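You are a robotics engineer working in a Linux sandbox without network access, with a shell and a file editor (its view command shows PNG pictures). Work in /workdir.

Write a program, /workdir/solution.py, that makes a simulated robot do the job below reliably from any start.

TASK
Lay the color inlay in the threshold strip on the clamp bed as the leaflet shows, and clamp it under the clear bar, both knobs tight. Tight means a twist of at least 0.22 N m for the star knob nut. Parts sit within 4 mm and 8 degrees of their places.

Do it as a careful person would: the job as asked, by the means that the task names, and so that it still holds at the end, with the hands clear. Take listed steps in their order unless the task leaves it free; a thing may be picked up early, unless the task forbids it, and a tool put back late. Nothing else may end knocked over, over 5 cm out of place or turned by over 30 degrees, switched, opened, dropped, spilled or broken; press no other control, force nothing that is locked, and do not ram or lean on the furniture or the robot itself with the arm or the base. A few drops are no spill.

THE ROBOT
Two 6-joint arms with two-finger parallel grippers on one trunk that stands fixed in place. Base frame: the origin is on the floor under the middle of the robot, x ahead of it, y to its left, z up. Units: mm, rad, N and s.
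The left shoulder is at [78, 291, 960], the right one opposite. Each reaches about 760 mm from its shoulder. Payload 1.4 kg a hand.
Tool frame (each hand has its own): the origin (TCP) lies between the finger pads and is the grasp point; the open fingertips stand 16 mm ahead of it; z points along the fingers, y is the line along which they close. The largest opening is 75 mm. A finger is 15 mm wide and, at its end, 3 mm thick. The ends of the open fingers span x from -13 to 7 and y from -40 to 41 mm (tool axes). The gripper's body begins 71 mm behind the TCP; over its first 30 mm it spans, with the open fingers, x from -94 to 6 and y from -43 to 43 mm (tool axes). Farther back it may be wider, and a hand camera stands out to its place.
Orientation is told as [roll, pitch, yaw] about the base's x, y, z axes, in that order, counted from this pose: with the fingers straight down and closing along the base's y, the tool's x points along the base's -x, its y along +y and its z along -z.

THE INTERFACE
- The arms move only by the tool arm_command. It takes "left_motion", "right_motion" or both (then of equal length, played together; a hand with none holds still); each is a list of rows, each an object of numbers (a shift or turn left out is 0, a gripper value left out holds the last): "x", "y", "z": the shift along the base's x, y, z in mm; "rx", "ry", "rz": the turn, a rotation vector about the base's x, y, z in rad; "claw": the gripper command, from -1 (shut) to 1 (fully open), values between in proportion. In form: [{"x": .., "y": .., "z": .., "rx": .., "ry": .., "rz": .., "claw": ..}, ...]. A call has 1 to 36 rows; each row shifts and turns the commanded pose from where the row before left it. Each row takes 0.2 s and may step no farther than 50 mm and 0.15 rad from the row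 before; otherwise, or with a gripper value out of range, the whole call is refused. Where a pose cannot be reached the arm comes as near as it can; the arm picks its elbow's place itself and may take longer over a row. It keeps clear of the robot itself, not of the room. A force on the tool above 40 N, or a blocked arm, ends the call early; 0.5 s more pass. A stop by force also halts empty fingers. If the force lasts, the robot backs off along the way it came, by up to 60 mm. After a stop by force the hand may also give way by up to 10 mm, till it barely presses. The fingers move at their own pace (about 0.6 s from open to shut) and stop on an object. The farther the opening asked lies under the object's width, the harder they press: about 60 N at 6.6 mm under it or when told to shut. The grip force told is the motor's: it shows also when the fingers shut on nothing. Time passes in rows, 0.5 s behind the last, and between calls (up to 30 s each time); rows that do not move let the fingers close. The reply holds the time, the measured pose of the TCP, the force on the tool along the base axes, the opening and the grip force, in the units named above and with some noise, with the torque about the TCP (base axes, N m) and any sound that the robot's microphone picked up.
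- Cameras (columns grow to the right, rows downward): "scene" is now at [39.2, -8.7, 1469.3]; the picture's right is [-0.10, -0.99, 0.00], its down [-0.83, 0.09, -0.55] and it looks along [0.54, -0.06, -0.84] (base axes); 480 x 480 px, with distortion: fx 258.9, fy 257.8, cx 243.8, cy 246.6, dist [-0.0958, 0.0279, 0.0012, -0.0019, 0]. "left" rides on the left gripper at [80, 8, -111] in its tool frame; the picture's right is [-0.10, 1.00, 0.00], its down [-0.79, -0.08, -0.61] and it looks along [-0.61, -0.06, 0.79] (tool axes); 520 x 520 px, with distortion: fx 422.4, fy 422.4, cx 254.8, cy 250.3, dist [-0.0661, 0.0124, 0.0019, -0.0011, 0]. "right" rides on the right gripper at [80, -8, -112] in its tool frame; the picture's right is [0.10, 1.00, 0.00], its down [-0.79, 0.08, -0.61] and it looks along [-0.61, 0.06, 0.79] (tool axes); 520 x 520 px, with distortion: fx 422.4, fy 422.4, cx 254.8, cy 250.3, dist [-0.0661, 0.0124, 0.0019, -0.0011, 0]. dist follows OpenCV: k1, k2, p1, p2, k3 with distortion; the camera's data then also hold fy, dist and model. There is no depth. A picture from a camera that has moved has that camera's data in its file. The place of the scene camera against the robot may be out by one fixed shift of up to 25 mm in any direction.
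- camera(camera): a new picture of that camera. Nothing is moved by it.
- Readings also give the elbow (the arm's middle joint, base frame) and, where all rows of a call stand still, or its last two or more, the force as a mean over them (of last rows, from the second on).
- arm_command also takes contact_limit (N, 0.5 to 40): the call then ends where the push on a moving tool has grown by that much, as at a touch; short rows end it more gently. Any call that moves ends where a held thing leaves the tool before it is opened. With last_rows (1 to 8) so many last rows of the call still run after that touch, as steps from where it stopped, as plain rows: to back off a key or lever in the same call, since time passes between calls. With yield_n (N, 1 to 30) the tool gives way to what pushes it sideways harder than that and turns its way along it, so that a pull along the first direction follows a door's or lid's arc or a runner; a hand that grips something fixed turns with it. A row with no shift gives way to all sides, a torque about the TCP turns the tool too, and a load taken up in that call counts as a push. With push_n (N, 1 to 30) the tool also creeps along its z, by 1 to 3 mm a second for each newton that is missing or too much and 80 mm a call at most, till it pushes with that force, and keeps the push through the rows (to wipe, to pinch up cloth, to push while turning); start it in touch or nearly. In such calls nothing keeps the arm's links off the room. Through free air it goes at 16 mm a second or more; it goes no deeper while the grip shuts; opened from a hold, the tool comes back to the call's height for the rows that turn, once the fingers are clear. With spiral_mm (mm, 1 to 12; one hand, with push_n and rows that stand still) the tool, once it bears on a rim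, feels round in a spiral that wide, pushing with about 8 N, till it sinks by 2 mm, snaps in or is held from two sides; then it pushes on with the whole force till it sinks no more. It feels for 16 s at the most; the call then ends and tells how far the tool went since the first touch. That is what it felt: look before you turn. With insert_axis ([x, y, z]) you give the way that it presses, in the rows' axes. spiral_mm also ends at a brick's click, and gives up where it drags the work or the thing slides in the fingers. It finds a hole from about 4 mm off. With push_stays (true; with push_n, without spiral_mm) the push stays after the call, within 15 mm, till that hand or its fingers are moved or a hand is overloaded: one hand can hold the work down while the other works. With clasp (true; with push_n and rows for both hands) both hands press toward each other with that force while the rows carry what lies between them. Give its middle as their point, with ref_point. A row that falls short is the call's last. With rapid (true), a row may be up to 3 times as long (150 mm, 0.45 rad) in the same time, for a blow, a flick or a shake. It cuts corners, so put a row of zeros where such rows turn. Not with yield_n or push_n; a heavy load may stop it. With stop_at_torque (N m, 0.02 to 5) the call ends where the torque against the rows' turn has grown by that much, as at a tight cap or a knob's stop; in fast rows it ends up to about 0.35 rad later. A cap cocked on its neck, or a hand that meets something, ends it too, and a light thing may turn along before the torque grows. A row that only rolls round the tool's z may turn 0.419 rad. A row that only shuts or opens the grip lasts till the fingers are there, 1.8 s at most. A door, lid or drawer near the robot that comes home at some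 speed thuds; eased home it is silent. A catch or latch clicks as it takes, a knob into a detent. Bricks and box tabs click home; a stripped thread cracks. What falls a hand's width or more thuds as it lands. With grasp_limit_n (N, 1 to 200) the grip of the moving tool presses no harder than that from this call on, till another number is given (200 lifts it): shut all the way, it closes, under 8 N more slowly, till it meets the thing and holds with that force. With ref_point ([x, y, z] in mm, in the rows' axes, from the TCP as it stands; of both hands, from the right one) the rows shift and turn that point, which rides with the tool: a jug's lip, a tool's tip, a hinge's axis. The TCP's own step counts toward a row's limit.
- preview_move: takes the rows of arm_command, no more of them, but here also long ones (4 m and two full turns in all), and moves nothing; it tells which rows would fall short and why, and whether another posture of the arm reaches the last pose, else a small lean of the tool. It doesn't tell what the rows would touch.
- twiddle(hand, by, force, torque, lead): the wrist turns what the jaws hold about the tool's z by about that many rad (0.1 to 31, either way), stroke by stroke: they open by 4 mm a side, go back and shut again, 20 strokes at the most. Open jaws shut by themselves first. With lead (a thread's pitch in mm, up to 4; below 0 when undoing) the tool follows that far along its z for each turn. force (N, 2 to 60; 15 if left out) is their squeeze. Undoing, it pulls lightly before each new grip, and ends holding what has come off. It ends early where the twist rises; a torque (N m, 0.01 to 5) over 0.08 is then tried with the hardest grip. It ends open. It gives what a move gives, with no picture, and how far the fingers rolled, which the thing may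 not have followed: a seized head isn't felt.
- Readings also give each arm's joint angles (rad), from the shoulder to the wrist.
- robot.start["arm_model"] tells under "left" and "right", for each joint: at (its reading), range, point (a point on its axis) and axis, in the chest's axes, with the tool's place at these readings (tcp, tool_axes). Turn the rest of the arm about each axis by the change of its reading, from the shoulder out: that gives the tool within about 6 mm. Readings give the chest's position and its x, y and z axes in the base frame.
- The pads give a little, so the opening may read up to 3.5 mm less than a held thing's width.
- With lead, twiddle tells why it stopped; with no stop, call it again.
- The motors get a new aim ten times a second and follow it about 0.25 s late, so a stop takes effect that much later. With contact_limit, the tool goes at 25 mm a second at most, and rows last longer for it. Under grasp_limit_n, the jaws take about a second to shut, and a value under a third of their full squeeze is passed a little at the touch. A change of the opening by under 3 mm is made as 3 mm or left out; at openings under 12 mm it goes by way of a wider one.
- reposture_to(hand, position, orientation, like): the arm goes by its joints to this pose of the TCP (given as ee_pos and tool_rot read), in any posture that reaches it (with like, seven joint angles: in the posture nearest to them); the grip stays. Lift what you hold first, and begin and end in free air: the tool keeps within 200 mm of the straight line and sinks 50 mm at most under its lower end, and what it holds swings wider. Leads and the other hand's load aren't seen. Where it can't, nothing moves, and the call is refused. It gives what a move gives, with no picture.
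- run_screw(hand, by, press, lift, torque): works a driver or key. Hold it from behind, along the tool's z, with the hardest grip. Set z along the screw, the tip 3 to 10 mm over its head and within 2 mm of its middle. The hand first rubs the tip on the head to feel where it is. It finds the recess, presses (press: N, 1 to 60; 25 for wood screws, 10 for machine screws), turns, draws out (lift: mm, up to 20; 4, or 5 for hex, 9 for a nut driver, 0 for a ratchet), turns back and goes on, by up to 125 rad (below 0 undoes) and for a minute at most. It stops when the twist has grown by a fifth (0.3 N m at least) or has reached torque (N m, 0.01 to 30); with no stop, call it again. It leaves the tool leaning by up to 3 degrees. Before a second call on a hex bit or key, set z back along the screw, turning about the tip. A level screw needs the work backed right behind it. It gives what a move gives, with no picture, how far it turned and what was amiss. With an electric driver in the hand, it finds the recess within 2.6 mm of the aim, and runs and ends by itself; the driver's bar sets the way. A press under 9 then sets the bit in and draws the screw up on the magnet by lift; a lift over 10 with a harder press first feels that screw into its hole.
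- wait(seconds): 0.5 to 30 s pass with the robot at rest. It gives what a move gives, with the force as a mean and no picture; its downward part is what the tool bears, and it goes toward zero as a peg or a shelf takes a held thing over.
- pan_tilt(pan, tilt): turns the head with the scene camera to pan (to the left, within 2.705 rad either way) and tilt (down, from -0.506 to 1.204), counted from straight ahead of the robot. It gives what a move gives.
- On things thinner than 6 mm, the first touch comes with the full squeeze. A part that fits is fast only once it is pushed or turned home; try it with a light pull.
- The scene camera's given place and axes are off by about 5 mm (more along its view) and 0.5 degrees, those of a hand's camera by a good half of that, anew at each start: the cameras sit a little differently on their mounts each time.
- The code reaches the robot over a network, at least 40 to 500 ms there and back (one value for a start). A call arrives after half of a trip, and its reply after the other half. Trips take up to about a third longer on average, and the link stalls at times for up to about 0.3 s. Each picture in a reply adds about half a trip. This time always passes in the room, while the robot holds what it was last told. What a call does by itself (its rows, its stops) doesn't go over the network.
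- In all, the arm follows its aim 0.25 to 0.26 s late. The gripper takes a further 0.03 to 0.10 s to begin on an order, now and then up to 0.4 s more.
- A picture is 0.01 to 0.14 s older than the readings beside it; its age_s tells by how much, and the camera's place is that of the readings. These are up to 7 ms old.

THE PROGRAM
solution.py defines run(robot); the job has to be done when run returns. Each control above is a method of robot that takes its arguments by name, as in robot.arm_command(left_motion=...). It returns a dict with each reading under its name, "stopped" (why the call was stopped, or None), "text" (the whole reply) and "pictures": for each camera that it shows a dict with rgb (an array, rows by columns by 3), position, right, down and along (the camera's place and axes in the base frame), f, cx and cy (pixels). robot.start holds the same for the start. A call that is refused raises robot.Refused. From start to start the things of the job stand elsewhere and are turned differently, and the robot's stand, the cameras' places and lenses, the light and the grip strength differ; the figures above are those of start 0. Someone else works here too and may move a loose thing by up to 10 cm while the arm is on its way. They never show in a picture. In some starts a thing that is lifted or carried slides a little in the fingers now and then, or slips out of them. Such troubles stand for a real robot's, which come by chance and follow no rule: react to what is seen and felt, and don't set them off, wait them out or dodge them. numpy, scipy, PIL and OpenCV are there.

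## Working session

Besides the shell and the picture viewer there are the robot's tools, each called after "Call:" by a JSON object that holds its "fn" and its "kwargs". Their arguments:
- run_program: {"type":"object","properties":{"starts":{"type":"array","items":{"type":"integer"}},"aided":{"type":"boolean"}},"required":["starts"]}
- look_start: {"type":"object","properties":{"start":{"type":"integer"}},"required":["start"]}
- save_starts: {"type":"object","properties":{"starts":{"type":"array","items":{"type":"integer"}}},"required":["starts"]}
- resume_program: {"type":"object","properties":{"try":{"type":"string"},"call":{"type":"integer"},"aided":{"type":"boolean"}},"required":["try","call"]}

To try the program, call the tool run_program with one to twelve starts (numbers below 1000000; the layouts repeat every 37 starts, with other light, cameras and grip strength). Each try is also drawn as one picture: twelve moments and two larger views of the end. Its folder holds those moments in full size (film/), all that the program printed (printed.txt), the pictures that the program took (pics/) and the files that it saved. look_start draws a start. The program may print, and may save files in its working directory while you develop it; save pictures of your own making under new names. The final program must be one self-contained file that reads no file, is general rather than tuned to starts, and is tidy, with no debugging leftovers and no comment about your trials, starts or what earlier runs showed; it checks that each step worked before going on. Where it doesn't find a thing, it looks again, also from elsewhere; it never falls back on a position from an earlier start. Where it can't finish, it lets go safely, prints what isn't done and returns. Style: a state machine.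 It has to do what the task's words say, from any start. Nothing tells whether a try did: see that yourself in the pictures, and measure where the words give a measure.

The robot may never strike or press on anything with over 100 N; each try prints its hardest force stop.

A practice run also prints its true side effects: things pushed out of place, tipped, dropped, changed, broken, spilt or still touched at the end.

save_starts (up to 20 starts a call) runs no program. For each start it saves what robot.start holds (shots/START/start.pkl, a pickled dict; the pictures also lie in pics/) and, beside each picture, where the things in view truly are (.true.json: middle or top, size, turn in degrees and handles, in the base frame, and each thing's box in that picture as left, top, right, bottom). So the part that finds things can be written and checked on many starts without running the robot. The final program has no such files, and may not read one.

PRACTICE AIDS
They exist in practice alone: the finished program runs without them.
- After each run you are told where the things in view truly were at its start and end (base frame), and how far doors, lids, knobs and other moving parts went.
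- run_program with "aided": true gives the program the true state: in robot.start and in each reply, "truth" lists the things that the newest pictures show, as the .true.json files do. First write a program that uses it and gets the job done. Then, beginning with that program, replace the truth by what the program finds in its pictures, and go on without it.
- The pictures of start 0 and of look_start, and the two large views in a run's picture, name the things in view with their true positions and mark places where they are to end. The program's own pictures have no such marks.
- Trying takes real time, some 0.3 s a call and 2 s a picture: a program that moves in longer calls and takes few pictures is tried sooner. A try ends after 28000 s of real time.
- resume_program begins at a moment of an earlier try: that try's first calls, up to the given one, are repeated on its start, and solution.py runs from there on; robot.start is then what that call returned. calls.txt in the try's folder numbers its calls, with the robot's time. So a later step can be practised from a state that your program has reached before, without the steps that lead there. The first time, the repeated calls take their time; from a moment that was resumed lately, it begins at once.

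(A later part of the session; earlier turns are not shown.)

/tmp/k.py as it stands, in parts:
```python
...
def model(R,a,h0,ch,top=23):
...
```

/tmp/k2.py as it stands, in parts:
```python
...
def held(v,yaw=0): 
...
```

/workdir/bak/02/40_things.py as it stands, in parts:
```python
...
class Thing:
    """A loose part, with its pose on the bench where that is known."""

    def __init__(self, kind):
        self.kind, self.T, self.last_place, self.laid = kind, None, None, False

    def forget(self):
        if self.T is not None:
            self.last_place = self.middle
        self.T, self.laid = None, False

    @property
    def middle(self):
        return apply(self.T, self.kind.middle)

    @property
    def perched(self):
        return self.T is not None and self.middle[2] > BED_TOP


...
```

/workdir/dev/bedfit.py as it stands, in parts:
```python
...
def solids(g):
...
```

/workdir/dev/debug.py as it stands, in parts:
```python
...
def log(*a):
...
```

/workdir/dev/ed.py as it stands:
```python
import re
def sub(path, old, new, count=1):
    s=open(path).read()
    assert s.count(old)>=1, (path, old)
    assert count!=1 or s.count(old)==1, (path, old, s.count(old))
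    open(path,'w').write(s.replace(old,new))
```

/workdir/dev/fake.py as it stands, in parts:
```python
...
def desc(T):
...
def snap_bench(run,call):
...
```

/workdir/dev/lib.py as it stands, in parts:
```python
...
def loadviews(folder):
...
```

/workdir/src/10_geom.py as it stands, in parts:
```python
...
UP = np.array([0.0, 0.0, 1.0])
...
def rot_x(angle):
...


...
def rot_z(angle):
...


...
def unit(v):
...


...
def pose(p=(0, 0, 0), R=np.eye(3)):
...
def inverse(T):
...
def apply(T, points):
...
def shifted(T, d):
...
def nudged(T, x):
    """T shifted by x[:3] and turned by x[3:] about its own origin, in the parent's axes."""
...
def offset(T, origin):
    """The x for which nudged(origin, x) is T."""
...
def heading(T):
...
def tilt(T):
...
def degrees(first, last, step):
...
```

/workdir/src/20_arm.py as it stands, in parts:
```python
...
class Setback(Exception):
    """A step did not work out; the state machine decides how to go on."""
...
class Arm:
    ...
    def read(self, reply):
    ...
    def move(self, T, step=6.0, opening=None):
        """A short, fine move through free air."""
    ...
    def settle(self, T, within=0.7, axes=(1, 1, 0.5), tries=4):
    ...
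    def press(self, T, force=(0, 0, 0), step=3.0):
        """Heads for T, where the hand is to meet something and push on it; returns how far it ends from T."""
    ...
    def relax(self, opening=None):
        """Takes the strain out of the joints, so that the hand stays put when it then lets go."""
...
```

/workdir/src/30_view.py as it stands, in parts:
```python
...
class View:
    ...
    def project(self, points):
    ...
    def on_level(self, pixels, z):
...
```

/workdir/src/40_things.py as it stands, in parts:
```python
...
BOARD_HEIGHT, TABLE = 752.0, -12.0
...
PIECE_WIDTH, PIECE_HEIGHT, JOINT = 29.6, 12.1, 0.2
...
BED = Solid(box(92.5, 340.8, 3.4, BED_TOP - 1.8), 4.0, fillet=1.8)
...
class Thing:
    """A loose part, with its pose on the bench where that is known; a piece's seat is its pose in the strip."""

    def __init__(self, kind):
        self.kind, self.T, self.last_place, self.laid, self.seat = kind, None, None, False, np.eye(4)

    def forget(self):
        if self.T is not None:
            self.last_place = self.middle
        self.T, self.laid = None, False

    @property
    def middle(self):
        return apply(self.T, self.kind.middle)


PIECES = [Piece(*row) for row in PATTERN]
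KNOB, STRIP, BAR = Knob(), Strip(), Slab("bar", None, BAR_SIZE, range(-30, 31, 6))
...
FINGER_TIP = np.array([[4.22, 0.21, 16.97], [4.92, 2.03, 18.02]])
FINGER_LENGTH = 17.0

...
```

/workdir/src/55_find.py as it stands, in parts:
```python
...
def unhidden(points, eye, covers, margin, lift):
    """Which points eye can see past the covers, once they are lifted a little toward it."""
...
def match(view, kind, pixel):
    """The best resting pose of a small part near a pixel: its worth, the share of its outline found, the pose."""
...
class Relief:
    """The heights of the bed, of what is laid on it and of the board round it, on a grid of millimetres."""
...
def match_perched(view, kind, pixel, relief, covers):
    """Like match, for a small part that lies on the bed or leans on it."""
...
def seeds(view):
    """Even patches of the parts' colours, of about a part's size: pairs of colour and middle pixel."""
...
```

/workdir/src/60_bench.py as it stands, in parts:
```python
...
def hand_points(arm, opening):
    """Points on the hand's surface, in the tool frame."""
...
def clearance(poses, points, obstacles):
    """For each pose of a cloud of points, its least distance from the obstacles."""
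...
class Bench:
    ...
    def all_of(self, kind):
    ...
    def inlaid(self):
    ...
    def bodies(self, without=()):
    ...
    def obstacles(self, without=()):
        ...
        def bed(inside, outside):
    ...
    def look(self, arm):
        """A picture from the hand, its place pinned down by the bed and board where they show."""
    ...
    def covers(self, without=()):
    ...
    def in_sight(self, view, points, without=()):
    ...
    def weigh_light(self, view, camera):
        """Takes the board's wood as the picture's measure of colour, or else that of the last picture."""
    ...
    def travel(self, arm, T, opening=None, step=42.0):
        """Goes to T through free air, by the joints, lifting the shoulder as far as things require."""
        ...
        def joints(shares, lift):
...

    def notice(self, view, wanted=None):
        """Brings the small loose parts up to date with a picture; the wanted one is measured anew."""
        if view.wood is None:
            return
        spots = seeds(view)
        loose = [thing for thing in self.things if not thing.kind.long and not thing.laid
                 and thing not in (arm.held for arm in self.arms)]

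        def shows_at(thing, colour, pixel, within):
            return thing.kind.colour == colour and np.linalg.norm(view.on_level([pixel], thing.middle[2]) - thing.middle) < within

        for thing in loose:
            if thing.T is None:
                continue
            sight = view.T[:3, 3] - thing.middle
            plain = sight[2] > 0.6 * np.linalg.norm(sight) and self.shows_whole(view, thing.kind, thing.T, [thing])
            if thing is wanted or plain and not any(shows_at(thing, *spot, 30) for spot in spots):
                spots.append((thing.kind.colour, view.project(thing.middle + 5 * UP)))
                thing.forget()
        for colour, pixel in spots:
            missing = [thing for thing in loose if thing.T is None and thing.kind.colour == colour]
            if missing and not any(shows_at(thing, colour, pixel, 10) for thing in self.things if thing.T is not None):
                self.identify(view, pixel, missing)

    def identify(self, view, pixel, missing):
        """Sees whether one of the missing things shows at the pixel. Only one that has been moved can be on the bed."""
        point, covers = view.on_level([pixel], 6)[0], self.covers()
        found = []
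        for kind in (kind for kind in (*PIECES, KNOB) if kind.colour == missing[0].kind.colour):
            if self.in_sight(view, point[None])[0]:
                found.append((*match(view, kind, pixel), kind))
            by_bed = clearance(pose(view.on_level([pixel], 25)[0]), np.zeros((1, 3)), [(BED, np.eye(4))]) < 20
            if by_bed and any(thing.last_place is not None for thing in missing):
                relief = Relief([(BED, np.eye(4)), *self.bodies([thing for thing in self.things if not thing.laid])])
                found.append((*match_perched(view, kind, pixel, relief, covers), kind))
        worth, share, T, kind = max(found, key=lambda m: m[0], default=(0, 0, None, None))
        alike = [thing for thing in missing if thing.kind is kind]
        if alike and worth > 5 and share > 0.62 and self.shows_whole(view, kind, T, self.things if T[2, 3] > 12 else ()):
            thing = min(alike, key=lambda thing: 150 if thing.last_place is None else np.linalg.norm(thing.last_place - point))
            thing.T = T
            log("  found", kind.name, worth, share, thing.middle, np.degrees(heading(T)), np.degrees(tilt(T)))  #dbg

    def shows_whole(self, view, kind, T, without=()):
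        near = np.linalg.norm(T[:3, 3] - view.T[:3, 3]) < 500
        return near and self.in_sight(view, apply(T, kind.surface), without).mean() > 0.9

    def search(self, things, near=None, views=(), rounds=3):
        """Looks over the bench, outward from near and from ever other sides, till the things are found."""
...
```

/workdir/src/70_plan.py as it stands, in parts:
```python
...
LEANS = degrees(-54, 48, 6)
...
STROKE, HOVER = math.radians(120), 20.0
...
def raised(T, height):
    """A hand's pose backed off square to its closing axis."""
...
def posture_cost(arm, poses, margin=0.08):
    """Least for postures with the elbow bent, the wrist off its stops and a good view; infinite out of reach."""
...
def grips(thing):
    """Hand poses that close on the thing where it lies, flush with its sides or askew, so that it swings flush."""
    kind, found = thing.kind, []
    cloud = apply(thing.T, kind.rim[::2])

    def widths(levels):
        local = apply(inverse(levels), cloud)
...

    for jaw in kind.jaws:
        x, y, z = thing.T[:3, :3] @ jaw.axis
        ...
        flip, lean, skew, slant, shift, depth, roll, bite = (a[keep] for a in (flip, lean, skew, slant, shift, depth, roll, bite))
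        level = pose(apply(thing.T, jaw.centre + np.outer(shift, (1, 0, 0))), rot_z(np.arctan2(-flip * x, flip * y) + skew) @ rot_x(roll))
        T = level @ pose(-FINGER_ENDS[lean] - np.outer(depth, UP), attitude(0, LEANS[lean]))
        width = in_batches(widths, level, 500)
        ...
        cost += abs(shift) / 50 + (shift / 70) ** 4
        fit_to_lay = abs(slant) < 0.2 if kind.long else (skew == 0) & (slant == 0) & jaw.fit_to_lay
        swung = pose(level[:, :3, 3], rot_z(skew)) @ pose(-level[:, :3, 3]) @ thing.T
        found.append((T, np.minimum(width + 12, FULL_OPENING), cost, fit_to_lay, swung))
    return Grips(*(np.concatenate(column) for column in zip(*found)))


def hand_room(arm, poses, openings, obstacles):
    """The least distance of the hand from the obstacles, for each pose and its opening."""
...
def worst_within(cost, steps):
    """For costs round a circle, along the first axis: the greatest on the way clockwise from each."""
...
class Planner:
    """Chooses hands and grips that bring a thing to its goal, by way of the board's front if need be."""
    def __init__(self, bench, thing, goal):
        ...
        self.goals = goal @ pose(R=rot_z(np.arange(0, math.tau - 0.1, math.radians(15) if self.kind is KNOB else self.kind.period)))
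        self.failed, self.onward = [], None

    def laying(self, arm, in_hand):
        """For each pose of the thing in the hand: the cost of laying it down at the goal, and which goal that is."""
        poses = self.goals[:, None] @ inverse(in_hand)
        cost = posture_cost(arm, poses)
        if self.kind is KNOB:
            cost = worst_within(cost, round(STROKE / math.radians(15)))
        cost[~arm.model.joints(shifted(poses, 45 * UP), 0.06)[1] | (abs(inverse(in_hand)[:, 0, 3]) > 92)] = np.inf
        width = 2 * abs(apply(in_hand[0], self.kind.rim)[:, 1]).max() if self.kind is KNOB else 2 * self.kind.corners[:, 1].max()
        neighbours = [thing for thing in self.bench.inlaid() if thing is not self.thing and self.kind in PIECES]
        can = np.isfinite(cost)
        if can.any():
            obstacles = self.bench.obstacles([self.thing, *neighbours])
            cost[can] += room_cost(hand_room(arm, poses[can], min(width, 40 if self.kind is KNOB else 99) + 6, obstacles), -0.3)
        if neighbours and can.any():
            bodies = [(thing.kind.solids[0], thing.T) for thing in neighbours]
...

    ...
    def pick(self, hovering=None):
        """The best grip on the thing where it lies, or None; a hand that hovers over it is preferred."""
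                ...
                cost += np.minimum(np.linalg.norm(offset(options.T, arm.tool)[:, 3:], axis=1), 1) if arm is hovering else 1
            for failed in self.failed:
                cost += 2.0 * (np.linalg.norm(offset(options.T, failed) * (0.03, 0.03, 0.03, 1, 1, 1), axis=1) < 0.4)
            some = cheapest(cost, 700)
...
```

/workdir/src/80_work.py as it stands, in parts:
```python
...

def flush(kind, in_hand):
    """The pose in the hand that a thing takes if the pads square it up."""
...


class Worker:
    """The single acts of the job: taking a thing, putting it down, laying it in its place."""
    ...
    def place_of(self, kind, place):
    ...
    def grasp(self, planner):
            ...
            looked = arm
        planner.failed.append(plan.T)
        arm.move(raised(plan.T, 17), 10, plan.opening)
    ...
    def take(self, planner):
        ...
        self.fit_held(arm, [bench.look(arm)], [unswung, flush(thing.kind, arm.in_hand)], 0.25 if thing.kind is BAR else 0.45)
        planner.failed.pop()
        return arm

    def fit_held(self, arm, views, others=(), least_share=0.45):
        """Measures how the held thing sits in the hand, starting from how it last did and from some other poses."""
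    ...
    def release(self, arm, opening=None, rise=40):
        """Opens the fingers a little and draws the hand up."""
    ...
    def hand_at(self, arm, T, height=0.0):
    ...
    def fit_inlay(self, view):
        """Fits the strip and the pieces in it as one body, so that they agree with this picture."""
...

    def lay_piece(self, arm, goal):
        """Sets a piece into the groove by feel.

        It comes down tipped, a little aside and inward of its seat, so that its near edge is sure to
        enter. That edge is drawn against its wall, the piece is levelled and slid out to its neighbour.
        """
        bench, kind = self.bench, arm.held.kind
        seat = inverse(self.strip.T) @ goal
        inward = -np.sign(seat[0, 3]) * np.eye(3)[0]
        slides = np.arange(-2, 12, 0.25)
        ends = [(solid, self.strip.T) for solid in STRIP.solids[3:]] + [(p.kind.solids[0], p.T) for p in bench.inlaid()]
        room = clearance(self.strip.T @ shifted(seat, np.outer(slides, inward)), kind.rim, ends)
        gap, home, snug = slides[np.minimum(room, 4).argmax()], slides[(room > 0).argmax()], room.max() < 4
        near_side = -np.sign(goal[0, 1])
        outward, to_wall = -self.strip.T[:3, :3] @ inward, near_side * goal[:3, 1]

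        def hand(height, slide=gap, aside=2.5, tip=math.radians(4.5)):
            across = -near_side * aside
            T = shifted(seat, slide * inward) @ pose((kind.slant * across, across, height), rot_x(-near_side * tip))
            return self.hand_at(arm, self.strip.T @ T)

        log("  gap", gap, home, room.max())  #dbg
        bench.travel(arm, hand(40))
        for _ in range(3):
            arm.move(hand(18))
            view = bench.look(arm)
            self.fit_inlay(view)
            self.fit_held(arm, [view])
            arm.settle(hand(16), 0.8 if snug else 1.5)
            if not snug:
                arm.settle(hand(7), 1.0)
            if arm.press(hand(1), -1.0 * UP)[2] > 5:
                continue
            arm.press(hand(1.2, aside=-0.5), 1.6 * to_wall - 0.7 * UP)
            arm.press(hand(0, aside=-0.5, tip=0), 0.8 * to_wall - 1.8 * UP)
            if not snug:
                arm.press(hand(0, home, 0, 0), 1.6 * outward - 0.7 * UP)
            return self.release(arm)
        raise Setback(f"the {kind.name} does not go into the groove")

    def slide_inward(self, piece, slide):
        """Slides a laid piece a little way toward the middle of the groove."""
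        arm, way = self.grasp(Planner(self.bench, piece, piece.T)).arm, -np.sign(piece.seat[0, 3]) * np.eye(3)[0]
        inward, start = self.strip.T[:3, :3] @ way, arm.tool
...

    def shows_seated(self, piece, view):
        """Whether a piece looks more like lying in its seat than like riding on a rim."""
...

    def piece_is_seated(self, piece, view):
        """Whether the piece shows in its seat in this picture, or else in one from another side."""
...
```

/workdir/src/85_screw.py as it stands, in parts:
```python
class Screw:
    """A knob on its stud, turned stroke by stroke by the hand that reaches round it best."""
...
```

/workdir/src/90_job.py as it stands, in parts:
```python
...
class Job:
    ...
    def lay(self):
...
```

```bash
cd /workdir && cat > /tmp/a.py <<'E'
exec(open('/workdir/dev/fake.py').read())
b=snap_bench('036_start17',363); w=Worker(b)
th=[t for t in b.all_of(PIECES[3]) if not t.laid][0]
p=Planner(b,th,w.place_of(PIECES[3],1)); plan=p.pick(); arm=plan.arm
print(plan.cost,desc(plan.T))
ih=inverse(plan.T)@plan.swung
for mv in ([0]*6,[0.3,0.3,0,-.4,1.3,-.5],[0.3,-0.3,.3,-.3,.9,-.9]):
    x=nudged(ih,np.r_[mv[:3],np.radians(mv[3:])]); print(p.laying(arm,x[None])[0])
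    poses=p.goals@inverse(x); print([desc(T) for T in poses],posture_cost(arm,poses),arm.model.joints(poses)[0]*10,arm.model.joints(shifted(poses,45*UP),0.06)[1])
E
python3 /tmp/a.py; awk '/STATE TAKE \(.brown piece., 1/{f=1} /STATE TAKE \(.blue piece/{f=0} f' runs/036_start17/dbg.txt | grep 'plan\|held\|SETB\|stage\|LAY' | cut -c1-120 | tail -14
```

```text
0.7879708722664995 y-90 l18 r0
[0.7]
['y-90 l18 r0'] [0.7] [[ 4.  10.6 10.2  9.6 12.7 19.7]] [ True]
[inf]
['y-90 l17 r-1'] [inf] [[ 4.1 10.7  9.8  9.9 12.8 19.8]] [ True]
[inf]
['y-91 l17 r-1'] [inf] [[ 4.1 10.7  9.9  9.8 12.8 19.9]] [ True]
plan brown piece right 0.79 y-90 l18 r0 [-121.1 -181.3   24. ] 41.6
  held 0.94 34 moved [-0.1  1.4  0.1 -0.4  1.3 -0.3] opening 29.6
SETBACK no grip will do for laying the brown piece
stage 0.88 y-90 l17 r-1 [-121.8 -181.4   24.6] 0.0
plan brown piece right 0.78 y-90 l18 r0 [-121.9 -182.    24. ] 41.6
plan brown piece right 0.79 y-90 l18 r0 [-121.9 -181.7   24. ] 41.6
  held 0.97 35 moved [ 0.2 -0.   0.  -0.4  1.2 -0.7] opening 29.6
SETBACK no grip will do for laying the brown piece
stage 0.88 y-90 l17 r-1 [-121.8 -181.4   24.6] 0.0
plan brown piece right 0.78 y-90 l18 r0 [-123.5 -182.    24. ] 41.6
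plan brown piece right 0.8 y-90 l18 r0 [-123.3 -182.    24. ] 41.6
  held 0.97 35 moved [ 0.6  0.1  0.1 -0.4  0.9 -0.2] opening 29.3
STATE LAY ('brown piece', 1) call 710 t=1299 cpu=68 rss=1204
  held 0.81 29 moved [-0.  -0.1  0.3 -0.3  0.9  0.1] opening 29.3
```

```bash
cd /workdir && cat > /tmp/a.py <<'E'
exec(open('/workdir/dev/fake.py').read())
import re
for s in (0,6,7,10,16,17):
    run=f'036_start{s}'; L=open(f'runs/{run}/dbg.txt').read().split('\n')
    for i,l in enumerate(L):
        if l.startswith('STATE LAY') and ('brown' in l or 'blue' in l or 'green' in l):
            b=snap_bench(run,int(re.search(r'call (\d+)',l).group(1))); w=Worker(b); arm=[a for a in b.arms if a.held][0]
            p=Planner(b,arm.held,w.place_of(arm.held.kind,int(l.split(',')[1][1]))); c,g=p.laying(arm,arm.in_hand[None])
            T=g[0]@inverse(arm.in_hand); h=apply(inverse(arm.in_hand),[(-93,0,-54),(-6.5,0,17)])
            z=[x.split('[')[1].split()[2] for x in L[i:i+25] if x.startswith('     press')][:3]
            print(s,l.split("'")[1][:5],l.split(',')[1][1],arm.name,desc(T),'cost %.1f elbow %.2f heel'%(c[0],arm.model.joints(T)[0][2]),h[0],'tip %.1f'%h[1,2],z)
E
python3 /tmp/a.py
```

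```text
0 green 0 left y91 l36 r0 cost 3.5 elbow 0.75 heel [-106.1   -1.3   13.4] tip 7.6 ['2.5', '1.6', '1.3']
0 green 1 right y-90 l24 r0 cost 1.0 elbow 0.84 heel [-110.3    0.1   37.6] tip 7.1 ['-2.1', '-0.4', '-2.1']
0 brown 0 right y-91 l28 r-1 cost 4.8 elbow 0.66 heel [112.9  -0.9  29. ] tip 6.2 ['-1.3', '0.6', '-0.5']
0 brown 1 right y90 l-42 r0 cost 3.7 elbow 0.82 heel [ 26.2  -0.4 123.8] tip 13.2 ['-0.7', '-0.5', '-1.']
0 blue  0 right y-91 l30 r0 cost 1.7 elbow 0.81 heel [112.5  -1.4  24.9] tip 6.4 ['0.9', '-0.4', '-1.2']
0 blue  1 right y-90 l36 r0 cost 1.2 elbow 0.88 heel [106.    0.5  12.8] tip 5.7 ['2.', '0.9', '-0.2']
6 green 0 left y89 l36 r-1 cost 2.7 elbow 0.81 heel [-104.6    1.4   12.3] tip 5.0 ['2.7', '1.9', '0.9']
6 green 1 right y-90 l36 r0 cost 2.0 elbow 0.85 heel [-105.8    0.5   11.5] tip 5.3 ['1.8', '1.2', '0.3']
6 brown 0 left y90 l30 r1 cost 3.8 elbow 0.69 heel [-112.5   -0.1   24.8] tip 7.0 ['1.7', '0.8', '-0.']
6 brown 1 right y-90 l42 r0 cost 2.6 elbow 0.87 heel [-95.    0.1   2. ] tip 7.2 ['4.2', '4.6', '2.1']
7 green 0 left y90 l30 r0 cost 0.9 elbow 0.92 heel [-108.8   -0.1   29.1] tip 10.0 ['0.7', '-0.3', '-2.1']
7 green 1 right y-90 l24 r0 cost 0.7 elbow 0.87 heel [-108.8   -0.6   35.5] tip 6.3 ['-1.9', '-1.4', '-2.2']
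7 brown 0 left y90 l30 r-1 cost 1.2 elbow 0.86 heel [-111.2    0.4   24.9] tip 6.9 ['1.2', '-0.7', '-3.']
7 brown 1 right y-90 l24 r0 cost 1.5 elbow 0.82 heel [-108.7   -0.7   35.5] tip 6.7 ['-0.9', '-1.9', '-2.4']
7 blue  0 right y-89 l36 r0 cost 2.3 elbow 0.83 heel [-107.9   -1.3   14.7] tip 8.2 ['0.5', '-1.7', '-1.8']
7 blue  1 right y-90 l36 r0 cost 2.3 elbow 0.93 heel [-106.3   -0.9   11.1] tip 5.1 ['-0.1', '0.', '1.1']
10 green 0 left y-90 l-42 r0 cost 2.8 elbow 0.87 heel [ 25.    0.4 125.1] tip 14.3 ['1.9', '0.5', '-1.']
10 green 1 right y-90 l36 r-1 cost 1.7 elbow 0.81 heel [-105.9   -0.7   12.9] tip 6.3 ['1.1', '-0.5', '-1.3']
10 brown 0 left y89 l30 r-1 cost 2.4 elbow 0.85 heel [-112.4    1.    23.8] tip 5.3 ['1.6', '2.4', '-2.1']
10 brown 1 right y-90 l30 r0 cost 2.0 elbow 0.79 heel [-111.3    0.5   25.5] tip 7.3 ['0.8', '-0.2', '-1.2']
10 blue  0 left y90 l30 r-1 cost 5.4 elbow 0.80 heel [-111.5   -0.3   20.7] tip 3.4 ['0.9', '1.2', '-0.9']
10 blue  1 right y-90 l36 r0 cost 3.1 elbow 0.78 heel [-105.4   -0.5   12.4] tip 5.3 ['11.9', '7.5']
16 green 0 left y90 l30 r0 cost 4.3 elbow 0.70 heel [-112.8    0.    23.9] tip 6.2 ['0.7', '-0.1', '0.7']
16 green 1 right y-90 l17 r1 cost 0.5 elbow 1.02 heel [-106.9    0.3   49.9] tip 6.7 ['3.1', '3.1', '2.']
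16 brown 0 right y-90 l29 r0 cost 2.1 elbow 0.87 heel [109.7   0.4  24.8] tip 5.3 ['1.2', '0.8', '-0.3']
16 brown 1 right y-90 l24 r0 cost 0.3 elbow 1.02 heel [-110.    -0.5   36.4] tip 5.8 ['-3.', '-1.6', '-1.8']
16 blue  0 right y-90 l30 r0 cost 1.1 elbow 0.98 heel [110.   -0.7  24.4] tip 6.2 ['0.8', '-1.1', '-2.']
16 blue  1 right y-90 l25 r0 cost 0.6 elbow 0.97 heel [-109.5    0.6   35. ] tip 7.1 ['-1.6', '0.6', '-2.1']
17 green 0 left y90 l6 r0 cost 0.2 elbow 1.10 heel [-97.4  -0.5  67.8] tip 6.6 ['0.5', '-0.9', '-1.1']
17 green 1 right y-89 l6 r0 cost 1.1 elbow 0.86 heel [-96.   -0.5  66.6] tip 5.4 ['0.7', '-1.1', '-1.2']
17 brown 0 left y90 l11 r-1 cost 0.5 elbow 1.12 heel [-101.9   -1.4   58.2] tip 5.5 ['0.9', '-1.4', '-1.2']
17 brown 1 right y-90 l17 r0 cost 0.9 elbow 0.99 heel [-107.1    0.1   48.3] tip 6.2 ['0.8', '-1.', '-1.2']
17 blue  0 left y90 l11 r0 cost 0.5 elbow 1.01 heel [-103.     0.1   61.3] tip 7.9 ['-1.3', '-0.8', '-1.2']
17 blue  1 left y90 l18 r0 cost 1.0 elbow 1.03 heel [109.1  -0.2  49.9] tip 8.4 ['-2.1', '-1.9', '-1.6']
```

```bash
cd /workdir && grep -n "bool(needed)" src/82_clasp.py && grep -n "grazing" src/30_view.py | head -3 && cp -r src bak/04 && python3 - <<'E'
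exec(open('dev/ed.py').read())
P='src/70_plan.py'
# slanted grips swing the thing flush as well
sub(P,'''        fit_to_lay = abs(slant) < 0.2 if kind.long else (skew == 0) & (slant == 0) & jaw.fit_to_lay
        swung = pose(level[:, :3, 3], rot_z(skew)) @ pose(-level[:, :3, 3]) @ thing.T
''','''        fit_to_lay = jaw.fit_to_lay & (abs(slant) < 0.2) & ((skew == 0) | kind.long)
        swung = level @ inverse(pose(level[:, :3, 3], rot_z(yaw) @ rot_x(roll - slant))) @ thing.T
''')
sub(P,'''        level = pose(apply(thing.T, jaw.centre + np.outer(shift, (1, 0, 0))), rot_z(np.arctan2(-flip * x, flip * y) + skew) @ rot_x(roll))
''','''        yaw = np.arctan2(-flip * x, flip * y)
        level = pose(apply(thing.T, jaw.centre + np.outer(shift, (1, 0, 0))), rot_z(yaw + skew) @ rot_x(roll))
''')
sub(P,'''    def laying(self, arm, in_hand):
        """For each pose of the thing in the hand: the cost of laying it down at the goal, and which goal that is."""
        poses = self.goals[:, None] @ inverse(in_hand)
        cost = posture_cost(arm, poses)
        if self.kind is KNOB:
            cost = worst_within(cost, round(STROKE / math.radians(15)))
        cost[~arm.model.joints(shifted(poses, 45 * UP), 0.06)[1] | (abs(inverse(in_hand)[:, 0, 3]) > 92)] = np.inf
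''','''    def laying(self, arm, in_hand):
        """For each pose of the thing in the hand: the cost of laying it down at the goal, and which goal that is.

        A grip that is only planned has to leave some spare for how it will really turn out.
        """
        poses, spare = self.goals[:, None] @ inverse(in_hand), float(arm.held is None)
        cost = posture_cost(arm, poses, 0.04 + 0.06 * spare)
        if self.kind is KNOB:
            cost = worst_within(cost, round(STROKE / math.radians(15)))
        cost[~arm.model.joints(shifted(poses, 45 * UP), 0.02 + 0.05 * spare)[1]] = np.inf
        cost[:, abs(inverse(in_hand)[:, 0, 3]) > 100 - 8 * spare] = np.inf
        if self.kind in PIECES:
            cost[:, apply(inverse(in_hand), [HEEL])[:, 0, 2] < 7 + 3 * spare] = np.inf
''')
sub(P,'''min(width, 40 if self.kind is KNOB else 99) + 6, obstacles), -0.3)''','''min(width, 40 if self.kind is KNOB else 99) + 6, obstacles), spare - 1)''')
sub('src/40_things.py','FINGER_LENGTH = 17.0','FINGER_LENGTH, HEEL = 17.0, (-93.0, 0.0, -54.0)')

W='src/80_work.py'
sub(W,'''        planner.failed.pop()
        return arm
''','''        return arm
''')
sub(W,'planner.failed.append(plan.T)','planner.tried.append(plan.T)')
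sub(P,'self.failed, self.onward = [], None','self.tried, self.onward = [], None')
sub(P,'''            for failed in self.failed:
                cost += 2.0 * (np.linalg.norm(offset(options.T, failed)''','''            for tried in self.tried:
                cost += 2.0 * (np.linalg.norm(offset(options.T, tried)''')

B='src/60_bench.py'
s=open(B).read(); a=s.index('    def notice(self, view, wanted=None):'); b=s.index('    def shows_whole(')
s=s[:a]+'''    def notice(self, view, wanted=None):
        """Brings the small loose parts up to date with a picture; the wanted one is measured anew."""
        if view.wood is None:
            return
        spots, eye = seeds(view), view.T[:3, 3]
        loose = [thing for thing in self.things if not thing.kind.long and not thing.laid
                 and thing not in (arm.held for arm in self.arms)]

        def shows_at(thing, colour, pixel, within):
            body = [(solid, thing.T) for solid in thing.kind.solids]
            return thing.kind.colour == colour and not unhidden(view.on_level([pixel], TABLE), eye, body, within, 0.0)[0]

        def is_known(colour, pixel):
            return any(shows_at(thing, colour, pixel, 1) for thing in self.things if thing.T is not None)

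        for thing in (thing for thing in loose if thing.T is not None):
            plain = unit(eye - thing.middle)[2] > 0.6 and self.shows_whole(view, thing.kind, thing.T, [thing])
            if thing is wanted or plain and not any(shows_at(thing, *spot, 15) for spot in spots):
                if not any(shows_at(thing, *spot, -2) for spot in spots):
                    spots.append((thing.kind.colour, view.project(thing.middle + 5 * UP)))
                thing.forget()
        missing = [thing for thing in loose if thing.T is None]
        found = [self.identify(view, colour, pixel, alike) for colour, pixel in spots
                 if (alike := [thing for thing in missing if thing.kind.colour == colour]) and not is_known(colour, pixel)]
        for _, kind, T in sorted(filter(None, found), key=lambda match: -match[0]):
            middle, alike = apply(T, kind.middle), [thing for thing in missing if thing.T is None and thing.kind is kind]
            if alike and not is_known(kind.colour, view.project(middle)):
                thing = min(alike, key=lambda thing: 150 if thing.last_place is None else np.linalg.norm(thing.last_place - middle))
                thing.T = T
                log("  found", kind.name, _, thing.middle, np.degrees(heading(T)), np.degrees(tilt(T)))  #dbg

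    def identify(self, view, colour, pixel, missing):
        """The worth, kind and pose of what shows at the pixel, or None. Only a thing that has been moved can be on the bed."""
        found = []
        by_bed = clearance(pose(view.on_level([pixel], 25)[0]), np.zeros((1, 3)), [(BED, np.eye(4))]) < 20
        for kind in (kind for kind in (*PIECES, KNOB) if kind.colour == colour):
            if self.in_sight(view, view.on_level([pixel], 6))[0]:
                worth, share, T = match(view, kind, pixel)
                found.append((worth, kind, T, worth > 5 and share > 0.62 and self.shows_whole(view, kind, T)))
            if by_bed and any(thing.last_place is not None for thing in missing):
                relief = Relief([(BED, np.eye(4)), *self.bodies([thing for thing in self.things if not thing.laid])])
                worth, share, T = match_perched(view, kind, pixel, relief, self.covers())
                found.append((worth, kind, T, worth > 10 and share > 0.76 and self.shows_whole(view, kind, T, self.things)))
        *best, sure = max(found, key=lambda match: match[0], default=[False])
        return best if sure else None

'''+s[b:]
open(B,'w').write(s)
E
cat > /tmp/a.py <<'E'
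exec(open('/workdir/dev/fake.py').read())
QUIET[0]=False
for run,call,idx,k in (('036_start6',483,[92,96,99,103,117],3),('036_start9',166,[45],0),('036_start9',114,[34,35],0)):
    V=loadviews('runs/'+run)
    for i in idx:
        b=snap_bench(run,call); v=V[i]; b.weigh_light(v,v.name)
        th=[t for t in b.all_of(PIECES[k]) if not t.laid][0]
        if i==45: th.forget()
        t=time.time(); print(run,i); b.notice(v,th); print('   %.1fs'%(time.time()-t))
b=snap_bench('036_start6',483); w=Worker(b); th=[t for t in b.all_of(PIECES[3]) if not t.laid][0]
p=Planner(b,th,w.place_of(PIECES[3],1)).pick(); print(p.cost,p.arm.name,desc(p.T))
E
python3 /tmp/a.py
```

```text
31:        self.hooks = (-120, -90) * bool(needed) + (-45, 0, 40, 80, 120)
65:def edge_points(solid, eye, creases=False, grazing=0.0):
68:    A face that is turned to the eye by less than grazing mirrors what is round it, and counts as hidden.
72:    keep = (most > grazing) & ((least <= grazing) | creases & (least > 0.15))
036_start6 92
   2.1s
036_start6 96
   1.6s
036_start6 99
   1.4s
036_start6 103
   1.6s
036_start6 117
  found brown piece 17.18 [ -2.3 -31.9  38.5] 90.63 1.16
   1.6s
036_start9 45
   4.5s
036_start9 34
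   0.1s
036_start9 35
   0.1s
9.294608929224111 right y93 l-54 r-1
```

```bash
cd /workdir && cat > /tmp/a.py <<'E'
exec(open('/workdir/dev/fake.py').read())
QUIET[0]=False
_mp=match_perched
def match_perched(view,kind,pixel,*a):
    r=_mp(view,kind,pixel,*a); print('     perched',kind.name,np.round(pixel),'%.1f %.2f'%r[:2],apply(r[2],kind.middle),'%.0f %.0f'%tuple(np.degrees([heading(r[2]),tilt(r[2])])),b.shows_whole(view,kind,r[2],b.things)); return r
for run,call,idx,k in (('036_start6',483,[92,96,99],3),('036_start9',114,[34,35],0)):
    V=loadviews('runs/'+run)
    for i in idx:
        b=snap_bench(run,call); v=V[i]; b.weigh_light(v,v.name)
        th=min([t for t in b.all_of(PIECES[k]) if not t.laid],key=lambda t:abs(t.middle[0]))
        t=time.time(); print(run,i,[(c,np.round(p)) for c,p in seeds(v) if c==th.kind.colour]); b.notice(v,th); print('   %.1fs'%(time.time()-t))
b=snap_bench('036_start6',483); w=Worker(b); th=[t for t in b.all_of(PIECES[3]) if not t.laid][0]
p=Planner(b,th,w.place_of(PIECES[3],1))
o=grips(th); in_hand=inverse(o.T)@o.swung; k=np.nonzero(o.fit_to_lay)[0]
for arm in b.arms[1:]:
    pc=posture_cost(arm,o.T[k]); room=hand_room(arm,o.T[k],o.opening[k],b.obstacles([th])); lay=p.laying(arm,in_hand[k])[0]
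    tot=o.cost[k]+pc+lay
    for j in np.argsort(tot)[:12]: print(arm.name,desc(o.T[k[j]]),'own %.1f post %.1f lay %.1f room %.1f'%(o.cost[k[j]],pc[j],lay[j],room[j]),arm.model.joints(raised(o.T[k[j]],45),.04)[1],o.opening[k[j]])
E
python3 /tmp/a.py
```

```text
036_start6 92 [('brown', array([274., 108.])), ('brown', array([254.,  14.])), ('brown', array([290., 185.])), ('brown', array([289., 167.]))]
     perched brown piece [274. 108.] -0.8 0.47 [ -8.  -46.5  47.6] -162 11 True
     perched brown piece [254.  14.] -2.3 0.45 [ -17.  -102.1   53.2] 109 40 False
   2.3s
036_start6 96 [('brown', array([284., 111.])), ('brown', array([259.,  17.])), ('brown', array([299., 186.])), ('brown', array([299., 169.]))]
     perched brown piece [284. 111.] -0.3 0.48 [ -7.9 -46.9  47.6] -162 11 True
     perched brown piece [259.  17.] -2.3 0.45 [ -18.1 -104.    53.2] 71 40 False
   1.5s
036_start6 99 [('brown', array([288., 113.])), ('brown', array([263.,  18.])), ('brown', array([302., 188.])), ('brown', array([302., 170.]))]
     perched brown piece [288. 113.] 0.8 0.50 [ -8.8 -48.2  47.9] 78 1 True
     perched brown piece [263.  18.] -2.3 0.45 [ -16.8 -104.7   53.1] 90 40 False
   1.8s
036_start9 34 [('black', array([269., 212.]))]
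     perched black piece [269. 212.] 17.3 0.95 [  1.2 112.9  40.6] -88 10 True
     perched knob [269. 212.] -2.7 0.42 [ -0.5 110.   44.7] -89 40 True
  found black piece 17.33 [  1.2 112.9  40.6] -88.06 9.56
   2.7s
036_start9 35 [('black', array([277., 283.]))]
     perched black piece [277. 283.] 17.8 0.96 [  1.9 112.6  40.8] -88 10 True
     perched knob [277. 283.] -0.9 0.47 [  0.2 111.8  45. ] 155 41 True
  found black piece 17.82 [  1.9 112.6  40.8] -88.14 9.67
   2.3s
right y93 l-54 r-1 own 1.6 post 3.9 lay 3.8 room 3.8 True 43.40960835428861
right y93 l-54 r-1 own 0.7 post 3.9 lay 5.6 room 1.8 True 43.40960835428861
right y-87 l30 r1 own 1.6 post 4.1 lay 5.0 room 4.0 True 43.40960835428861
right y93 l-48 r-1 own 1.6 post 4.8 lay 5.2 room 4.0 True 43.40960835428861
right y-87 l30 r1 own 0.7 post 4.1 lay 7.8 room 1.8 True 43.40960835428861
right y93 l-48 r-1 own 0.7 post 4.7 lay 7.3 room 1.8 True 43.40960835428861
right y-87 l36 r-19 own 1.6 post inf lay inf room -2.8 False 43.3566584516177
right y-87 l36 r-19 own 0.7 post inf lay inf room -3.2 False 43.3566584516177
right y-87 l42 r-9 own 0.6 post inf lay inf room -1.4 False 41.600000000000065
right y-87 l42 r-9 own 0.1 post inf lay inf room -3.1 False 41.600000000000065
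right y-87 l42 r-9 own 0.9 post inf lay inf room -3.3 False 41.600000000000065
right y-87 l42 r-9 own 0.5 post inf lay inf room -1.4 False 41.600000000000065
```

```bash
cd /workdir && python3 - <<'E'
exec(open('dev/ed.py').read())
sub('src/60_bench.py','''                if not any(shows_at(thing, *spot, -2) for spot in spots):
                    spots.append((thing.kind.colour, view.project(thing.middle + 5 * UP)))
''','''                spots.append((thing.kind.colour, view.project(thing.middle + 5 * UP)))
''')
W='src/80_work.py'
s=open(W).read(); a=s.index('    def lay_piece(self'); b=s.index('    def slide_inward(')
s=s[:a]+'''    def lay_piece(self, arm, goal):
        """Sets a piece into the groove by feel, and lets go once a picture shows it between the walls.

        It comes down tipped, a little aside and inward of its seat, so that its near edge is sure to
        enter. That edge is drawn against its wall, the piece is levelled and slid out to its neighbour.
        Where the fingers lean so far that their heels straddle the inlay, those are kept over its middle.
        """
        bench, piece, kind = self.bench, arm.held, arm.held.kind
        seat = inverse(self.strip.T) @ goal
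        inward = -np.sign(seat[0, 3]) * np.eye(3)[0]
        slides = np.arange(-2, 12, 0.25)
        ends = [(solid, self.strip.T) for solid in STRIP.solids[3:]] + [(p.kind.solids[0], p.T) for p in bench.inlaid()]
        room = clearance(self.strip.T @ shifted(seat, np.outer(slides, inward)), kind.rim, ends)
        gap, home, snug = slides[np.minimum(room, 4).argmax()], slides[(room > 0).argmax()], room.max() < 4
        near_side, heel = -np.sign(goal[0, 1]), apply(inverse(arm.in_hand), HEEL)
        outward, to_wall = -self.strip.T[:3, :3] @ inward, near_side * goal[:3, 1]
        swivel = -1 / heel[0] if heel[2] < PIECE_HEIGHT + 6 else 0.0

        def hand(height, aside, slide=gap, tip=math.radians(4.5)):
            across = -near_side * aside
            T = pose((kind.slant * across, across, height), rot_z(swivel * across) @ rot_x(-near_side * tip))
            return self.hand_at(arm, self.strip.T @ shifted(seat, slide * inward) @ T)

        def measure():
            view = bench.look(arm)
            self.fit_inlay(view)
            self.fit_held(arm, [view])
            return apply(inverse(self.strip.T), piece.T[:3, 3]) - seat[:3, 3]

        log("  gap", gap, home, room.max(), heel)  #dbg
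        bench.travel(arm, hand(40, 2.5))
        for aside in (2.5, 2.5, 1.5, 3.5, 1.0, 2.5):
            arm.move(hand(18, aside))
            measure()
            arm.settle(hand(16, aside), 0.8 if snug else 1.5)
            if not snug:
                arm.settle(hand(7, aside), 1.0)
            if arm.press(hand(1, aside), -1.0 * UP)[2] > 5:
                continue
            arm.press(hand(1.2, -0.5), 1.6 * to_wall - 0.7 * UP)
            arm.press(hand(0, -0.5, tip=0), 0.8 * to_wall - 1.8 * UP)
            if not snug:
                arm.press(hand(0, 0, home, 0), 1.6 * outward - 0.7 * UP)
            arm.relax()
            off = measure()
            log("  set", off @ inward, off)  #dbg
            if abs(off[1]) < 1.5 and off[2] < 4 and -2.5 < off @ inward < gap + 2:
                return self.release(arm)
        raise Setback(f"the {kind.name} does not go into the groove")

'''+s[b:]
a=s.index('    def shows_seated(self'); b=s.index('    def piece_is_seated(')
print(s[a:b])
open(W,'w').write(s)
E
cat dev/t_checks.py
```

```text
    def shows_seated(self, piece, view):
        """Whether a piece looks more like lying in its seat than like riding on a rim."""
        inward, covers, fits = -np.sign(piece.seat[0, 3]) * np.eye(3)[0], self.bench.covers([piece]), []
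        for asides, doubt in (((0,), spread(0.5, 2, 0.15, 0.003, 0.003, 0.02)),
                              ((-8, -5, -2, 2, 5, 8), spread(1.5, 2, 0.15, 0.003, 0.003, 0.04))):
            starts = [shifted(piece.seat, slide * inward) @ pose((0, aside, 1.5 * bool(aside)), rot_x(0.1 * np.sign(aside)))
                      for slide in (0, 2.5, 5) for aside in asides]
            fits.append(best_fit([view], piece.kind, self.strip.T @ np.array(starts), doubt, covers, 6))
        seated, riding = fits
        astray = abs(apply(inverse(self.strip.T), riding.T[:3, 3])[1]) > 2 and riding.share > seated.share + 0.15
        log("  lies", seated.share, seated.count, "riding", riding.share, riding.count, astray, "slide", (seated.T[:3, 3] - piece.T[:3, 3]) @ self.strip.T[:3, :3] @ inward)  #dbg
        return seated.share > 0.6 and not astray


exec(open('/workdir/dev/checks.py').read())
QUIET[0]=False
for run in ('033_start1','033_start11'):
    for v,b,w,th,k,p in checks(run):
        for t in b.things:
            if t.laid and t.kind in PIECES: t.seat=inverse(STRIP_PLACE)@t.T
        th.seat=k.seats[p]; th.laid=True
        t0=time.time()
        print(run,v.index,k.name,p)
        w.fit_inlay(v); print('   ->',w.shows_seated(th,v),round(time.time()-t0,2))
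```

```bash
cd /workdir && python3 - <<'E'
exec(open('dev/ed.py').read())
W='src/80_work.py'
s=open(W).read(); a=s.index('        def measure():'); b=s.index('    def slide_inward(')
s=s[:a]+'''        log("  gap", gap, home, room.max(), heel)  #dbg
        bench.travel(arm, hand(40, 2.5, gap))
        for aside, along in ((2.5, 0), (2.5, 0), (1.5, 1), (3.5, -1), (1.0, 1.8), (2.5, -1.8), (2.0, 0)):
            arm.move(hand(18, aside, gap + along))
            view = bench.look(arm)
            self.fit_inlay(view)
            self.fit_held(arm, [view])
            arm.settle(hand(16, aside, gap + along), 0.8 if snug else 1.5)
            if not snug:
                arm.settle(hand(7, aside, gap + along), 1.0)
            if arm.press(hand(1, aside, gap + along), -1.0 * UP)[2] > 5:
                continue
            arm.press(hand(1.2, -0.5, gap + along), 1.6 * to_wall - 0.7 * UP)
            arm.press(hand(0, -0.5, gap + along, 0), 0.8 * to_wall - 1.8 * UP)
            for push in (1.6, 2.8):
                arm.press(hand(0, 0, gap if snug else home, 0), push * outward * (not snug) - 0.7 * UP)
                arm.relax()
                self.fit_inlay(bench.look(arm))
                off = apply(inverse(self.strip.T), piece.T[:3, 3]) - seat[:3, 3]
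                log("  set", off @ inward, off)  #dbg
                if snug or off @ inward < 1.6 or abs(off[1]) > 1.5:
                    break
            if abs(off[1]) < 1.5 and off[2] < 4 and -3 < off @ inward < gap + 2:
                return self.release(arm)
        raise Setback(f"the {kind.name} does not go into the groove")

'''+s[b:]
open(W,'w').write(s)
sub(W,'def hand(height, aside, slide=gap, tip=math.radians(4.5)):','def hand(height, aside, slide, tip=math.radians(4.5)):')
sub(W,'''        ends = [(solid, self.strip.T) for solid in STRIP.solids[3:]] + [(p.kind.solids[0], p.T) for p in bench.inlaid()]
''','''        ends = [(solid, self.strip.T) for solid in STRIP.solids[3:]]
        ends += [(laid.kind.solids[0], self.strip.T @ shifted(laid.seat, laid.gap * inward_of(laid.seat))) for laid in bench.inlaid()]
''')
sub(W,'''        inward = -np.sign(seat[0, 3]) * np.eye(3)[0]
        slides = np.arange(-2, 12, 0.25)
''','''        inward, slides = inward_of(seat), np.arange(-2, 12, 0.25)
''')
sub(W,'''piece.T)).arm, -np.sign(piece.seat[0, 3]) * np.eye(3)[0]''','''piece.T)).arm, inward_of(piece.seat)''')
sub(W,'''        inward, covers, fits = -np.sign(piece.seat[0, 3]) * np.eye(3)[0], self''','''        inward, covers, fits = inward_of(piece.seat), self''')
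sub(W,'''        log("  lies", seated.share, seated.count, "riding", riding.share, riding.count, astray, "slide", (seated.T[:3, 3] - piece.T[:3, 3]) @ self.strip.T[:3, :3] @ inward)  #dbg
        return seated.share > 0.6 and not astray''','''        piece.gap = (seated.T[:3, 3] - piece.T[:3, 3]) @ self.strip.T[:3, :3] @ inward
        log("  lies", seated.share, seated.count, "riding", riding.share, riding.count, astray, "slide", piece.gap)  #dbg
        return seated.share > 0.6 and not astray and piece.gap > -1.8''')
sub(W,'''def flush(kind, in_hand):''','''def inward_of(seat):
    """The way from a seat toward the middle of the groove, in the strip's frame."""
    return -np.sign(seat[0, 3]) * np.eye(3)[0]


def flush(kind, in_hand):''')
sub('src/40_things.py','''    """A loose part, with its pose on the bench where that is known; a piece's seat is its pose in the strip."""

    def __init__(self, kind):
        self.kind, self.T, self.last_place, self.laid, self.seat = kind, None, None, False, np.eye(4)
''','''    """A loose part, with its pose on the bench where that is known.

    A laid piece has a seat in the strip's frame, and was last seen short of that by a gap.
    """

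    def __init__(self, kind):
        self.kind, self.T, self.last_place, self.laid = kind, None, None, False
        self.seat, self.gap = np.eye(4), 0.0
''')
E
grep -n "no hand reaches" -B12 runs/036_start16/dbg.txt | grep -v '     move' | head -30 | cut -c1-150;  python3 dev/snap.py 036_start16 | tr ')' '\n' | tail -12 | tr '\n' ' '
```

```text
750-     press [ 0.3  0.2  1.8  0.  -0.1  0.2]
751-     press [ 0.3  0.2  1.5  0.1  0.1 -0. ]
752-     press [ 0.3 -0.2  1.   0.1  0.1  0. ]
754-STATE CHECK ('knob', 1) call 675 t=1542 cpu=83 rss=1189
755-look 120 right (0.99, 100) at [  -1.3 -148.8  113. ] moved [-1.   2.4 -0.1 -0.  -0.1  0.3]
756-  knob 0.92 36 [-0.3 -0.3 -0.6  0.  -0.   0.7]
757-STATE CHOOSE ('knob', 1) call 676 t=1542 cpu=83 rss=1189
758-STATE TIGHTEN None call 676 t=1542 cpu=83 rss=1189
759-screw left inf -54.0 -70.0
760:SETBACK no hand reaches round the knob
761-STATE RECOVER None call 676 t=1542 cpu=83 rss=1189
762-STATE CHOOSE None call 678 t=1546 cpu=83 rss=1189
763-STATE TIGHTEN None call 678 t=1546 cpu=83 rss=1189
764-screw left inf -54.0 -70.0
765:SETBACK no hand reaches round the knob
766-STATE RECOVER None call 678 t=1546 cpu=83 rss=1189
767-STATE CHOOSE None call 680 t=1548 cpu=83 rss=1189
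768-STATE TIGHTEN None call 680 t=1548 cpu=83 rss=1189
769-screw left inf -54.0 -70.0
770:SETBACK no hand reaches round the knob
771-STATE RECOVER None call 680 t=1548 cpu=83 rss=1189
772-STATE CHOOSE None call 682 t=1551 cpu=83 rss=1189
773-STATE TIGHTEN None call 682 t=1551 cpu=83 rss=1189
774-screw left inf -54.0 -70.0
775:SETBACK no hand reaches round the knob
776-STATE RECOVER None call 682 t=1551 cpu=83 rss=1189
777-STATE CHOOSE None call 684 t=1553 cpu=83 rss=1189
778-STATE TIGHTEN None call 684 t=1553 cpu=83 rss=1189
779-screw left inf -54.0 -70.0
780:SETBACK no hand reaches round the knob
, (686, 'TIGHTEN', None , (686, 'RECOVER', None , (688, 'CHOOSE', None , (688, 'TIGHTEN', None , (688, 'RECOVER', None , (690, 'CHOOSE', None , (690, 'TIGHTEN', None , (690, 'RECOVER', None , (692, 'CHOOSE', None , (692, 'TIGHTEN', None , (692, 'RECOVER', None ] 
```

```bash
cd /workdir && cat > /tmp/a.py <<'E'
exec(open('/workdir/dev/fake.py').read())
b=snap_bench('036_start16',676)
for knob in b.all_of(KNOB):
    print(knob.T[:3,3])
    s=Screw.__new__(Screw); s.knob=knob; yaws=degrees(0,350,10)
    for arm in b.arms:
        poses=np.swapaxes([s.hand(yaws,l) for l in range(len(LEANS))],0,1)
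        room=clearance(poses,hand_points(arm,52),b.obstacles([knob]))
        q=arm.model.joints(poses)[0]
        c0=posture_cost(arm,poses); c1=posture_cost(arm,shifted(poses,20*UP)); 
        for l in range(3,15):
            print(arm.name,'%4.0f'%np.degrees(LEANS[l]),''.join('.' if not np.isfinite(a) else 'h' if not np.isfinite(h) else 'r' if r<3 else str(min(9,int(a))) for a,h,r in zip(c0[:,l],c1[:,l],room[:,l])))
E
python3 /tmp/a.py | grep -v '\.\{36\}'; grep "STATE LAY ('knob" -B4 runs/036_start16/dbg.txt | grep -v move | cut -c1-100;  grep "plan knob" runs/036_start16/dbg.txt; grep -h "^screw" runs/03[3-6]*/dbg.txt | sort | uniq -c
```

```text
[  0.  152.3  59.9]
left  -36 11114......................411111111
left  -30 1112h......................h21111111
left  -24 113h........................h3111001
left  -18 ................................hhhh
left   12 ......................3.............
left   18 .........4............1.............
left   24 .........20...........0h............
left   30 .........10...........05............
[   0.  -152.3   59.9]
right  -36 1111111112...................1111111
right  -30 1111111112...................1111111
right  -24 0000000002..................h1000000
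right  -18 000000000h..................h1000000
right  -12 0000112hhh.................hhh211000
right   -6 ..........hh1.............1hh.......
right    0 ..........h100............00h.......
right    6 ...........000............00........
right   12 ...........000............00........
right   18 ...........000...........000........
right   24 ...........000...........000........
right   30 ...........000...........000........
  closed 34.1 [-0.3  0.4  0.1 -0.1 -0.5  0.1]
STATE LAY ('knob', 0) call 621 t=1407 cpu=79 rss=1189
--
  closed 34.3 [-0.5 -0.4  0.8  0.1  0.3  0.2]
STATE LAY ('knob', 1) call 650 t=1475 cpu=82 rss=1189
plan knob left 6.92 y-67 l-36 r0 [-168.8  364.8   30.4] 46.58
plan knob left 5.64 y-66 l-42 r0 [-168.5  364.8   29.7] 46.58
plan knob right 0.95 y-47 l-18 r0 [ -33.9 -379.6   31.1] 46.58
plan knob right 1.05 y-45 l-18 r0 [ -33.5 -380.1   31.1] 46.58
      1 screw left 0.04 -12.0 40.0
      1 screw left 0.21 -12.0 -20.0
      9 screw left inf -54.0 -70.0
      1 screw right 0.81 -18.0 20.0
      1 screw right 1.56 -24.0 100.0
```

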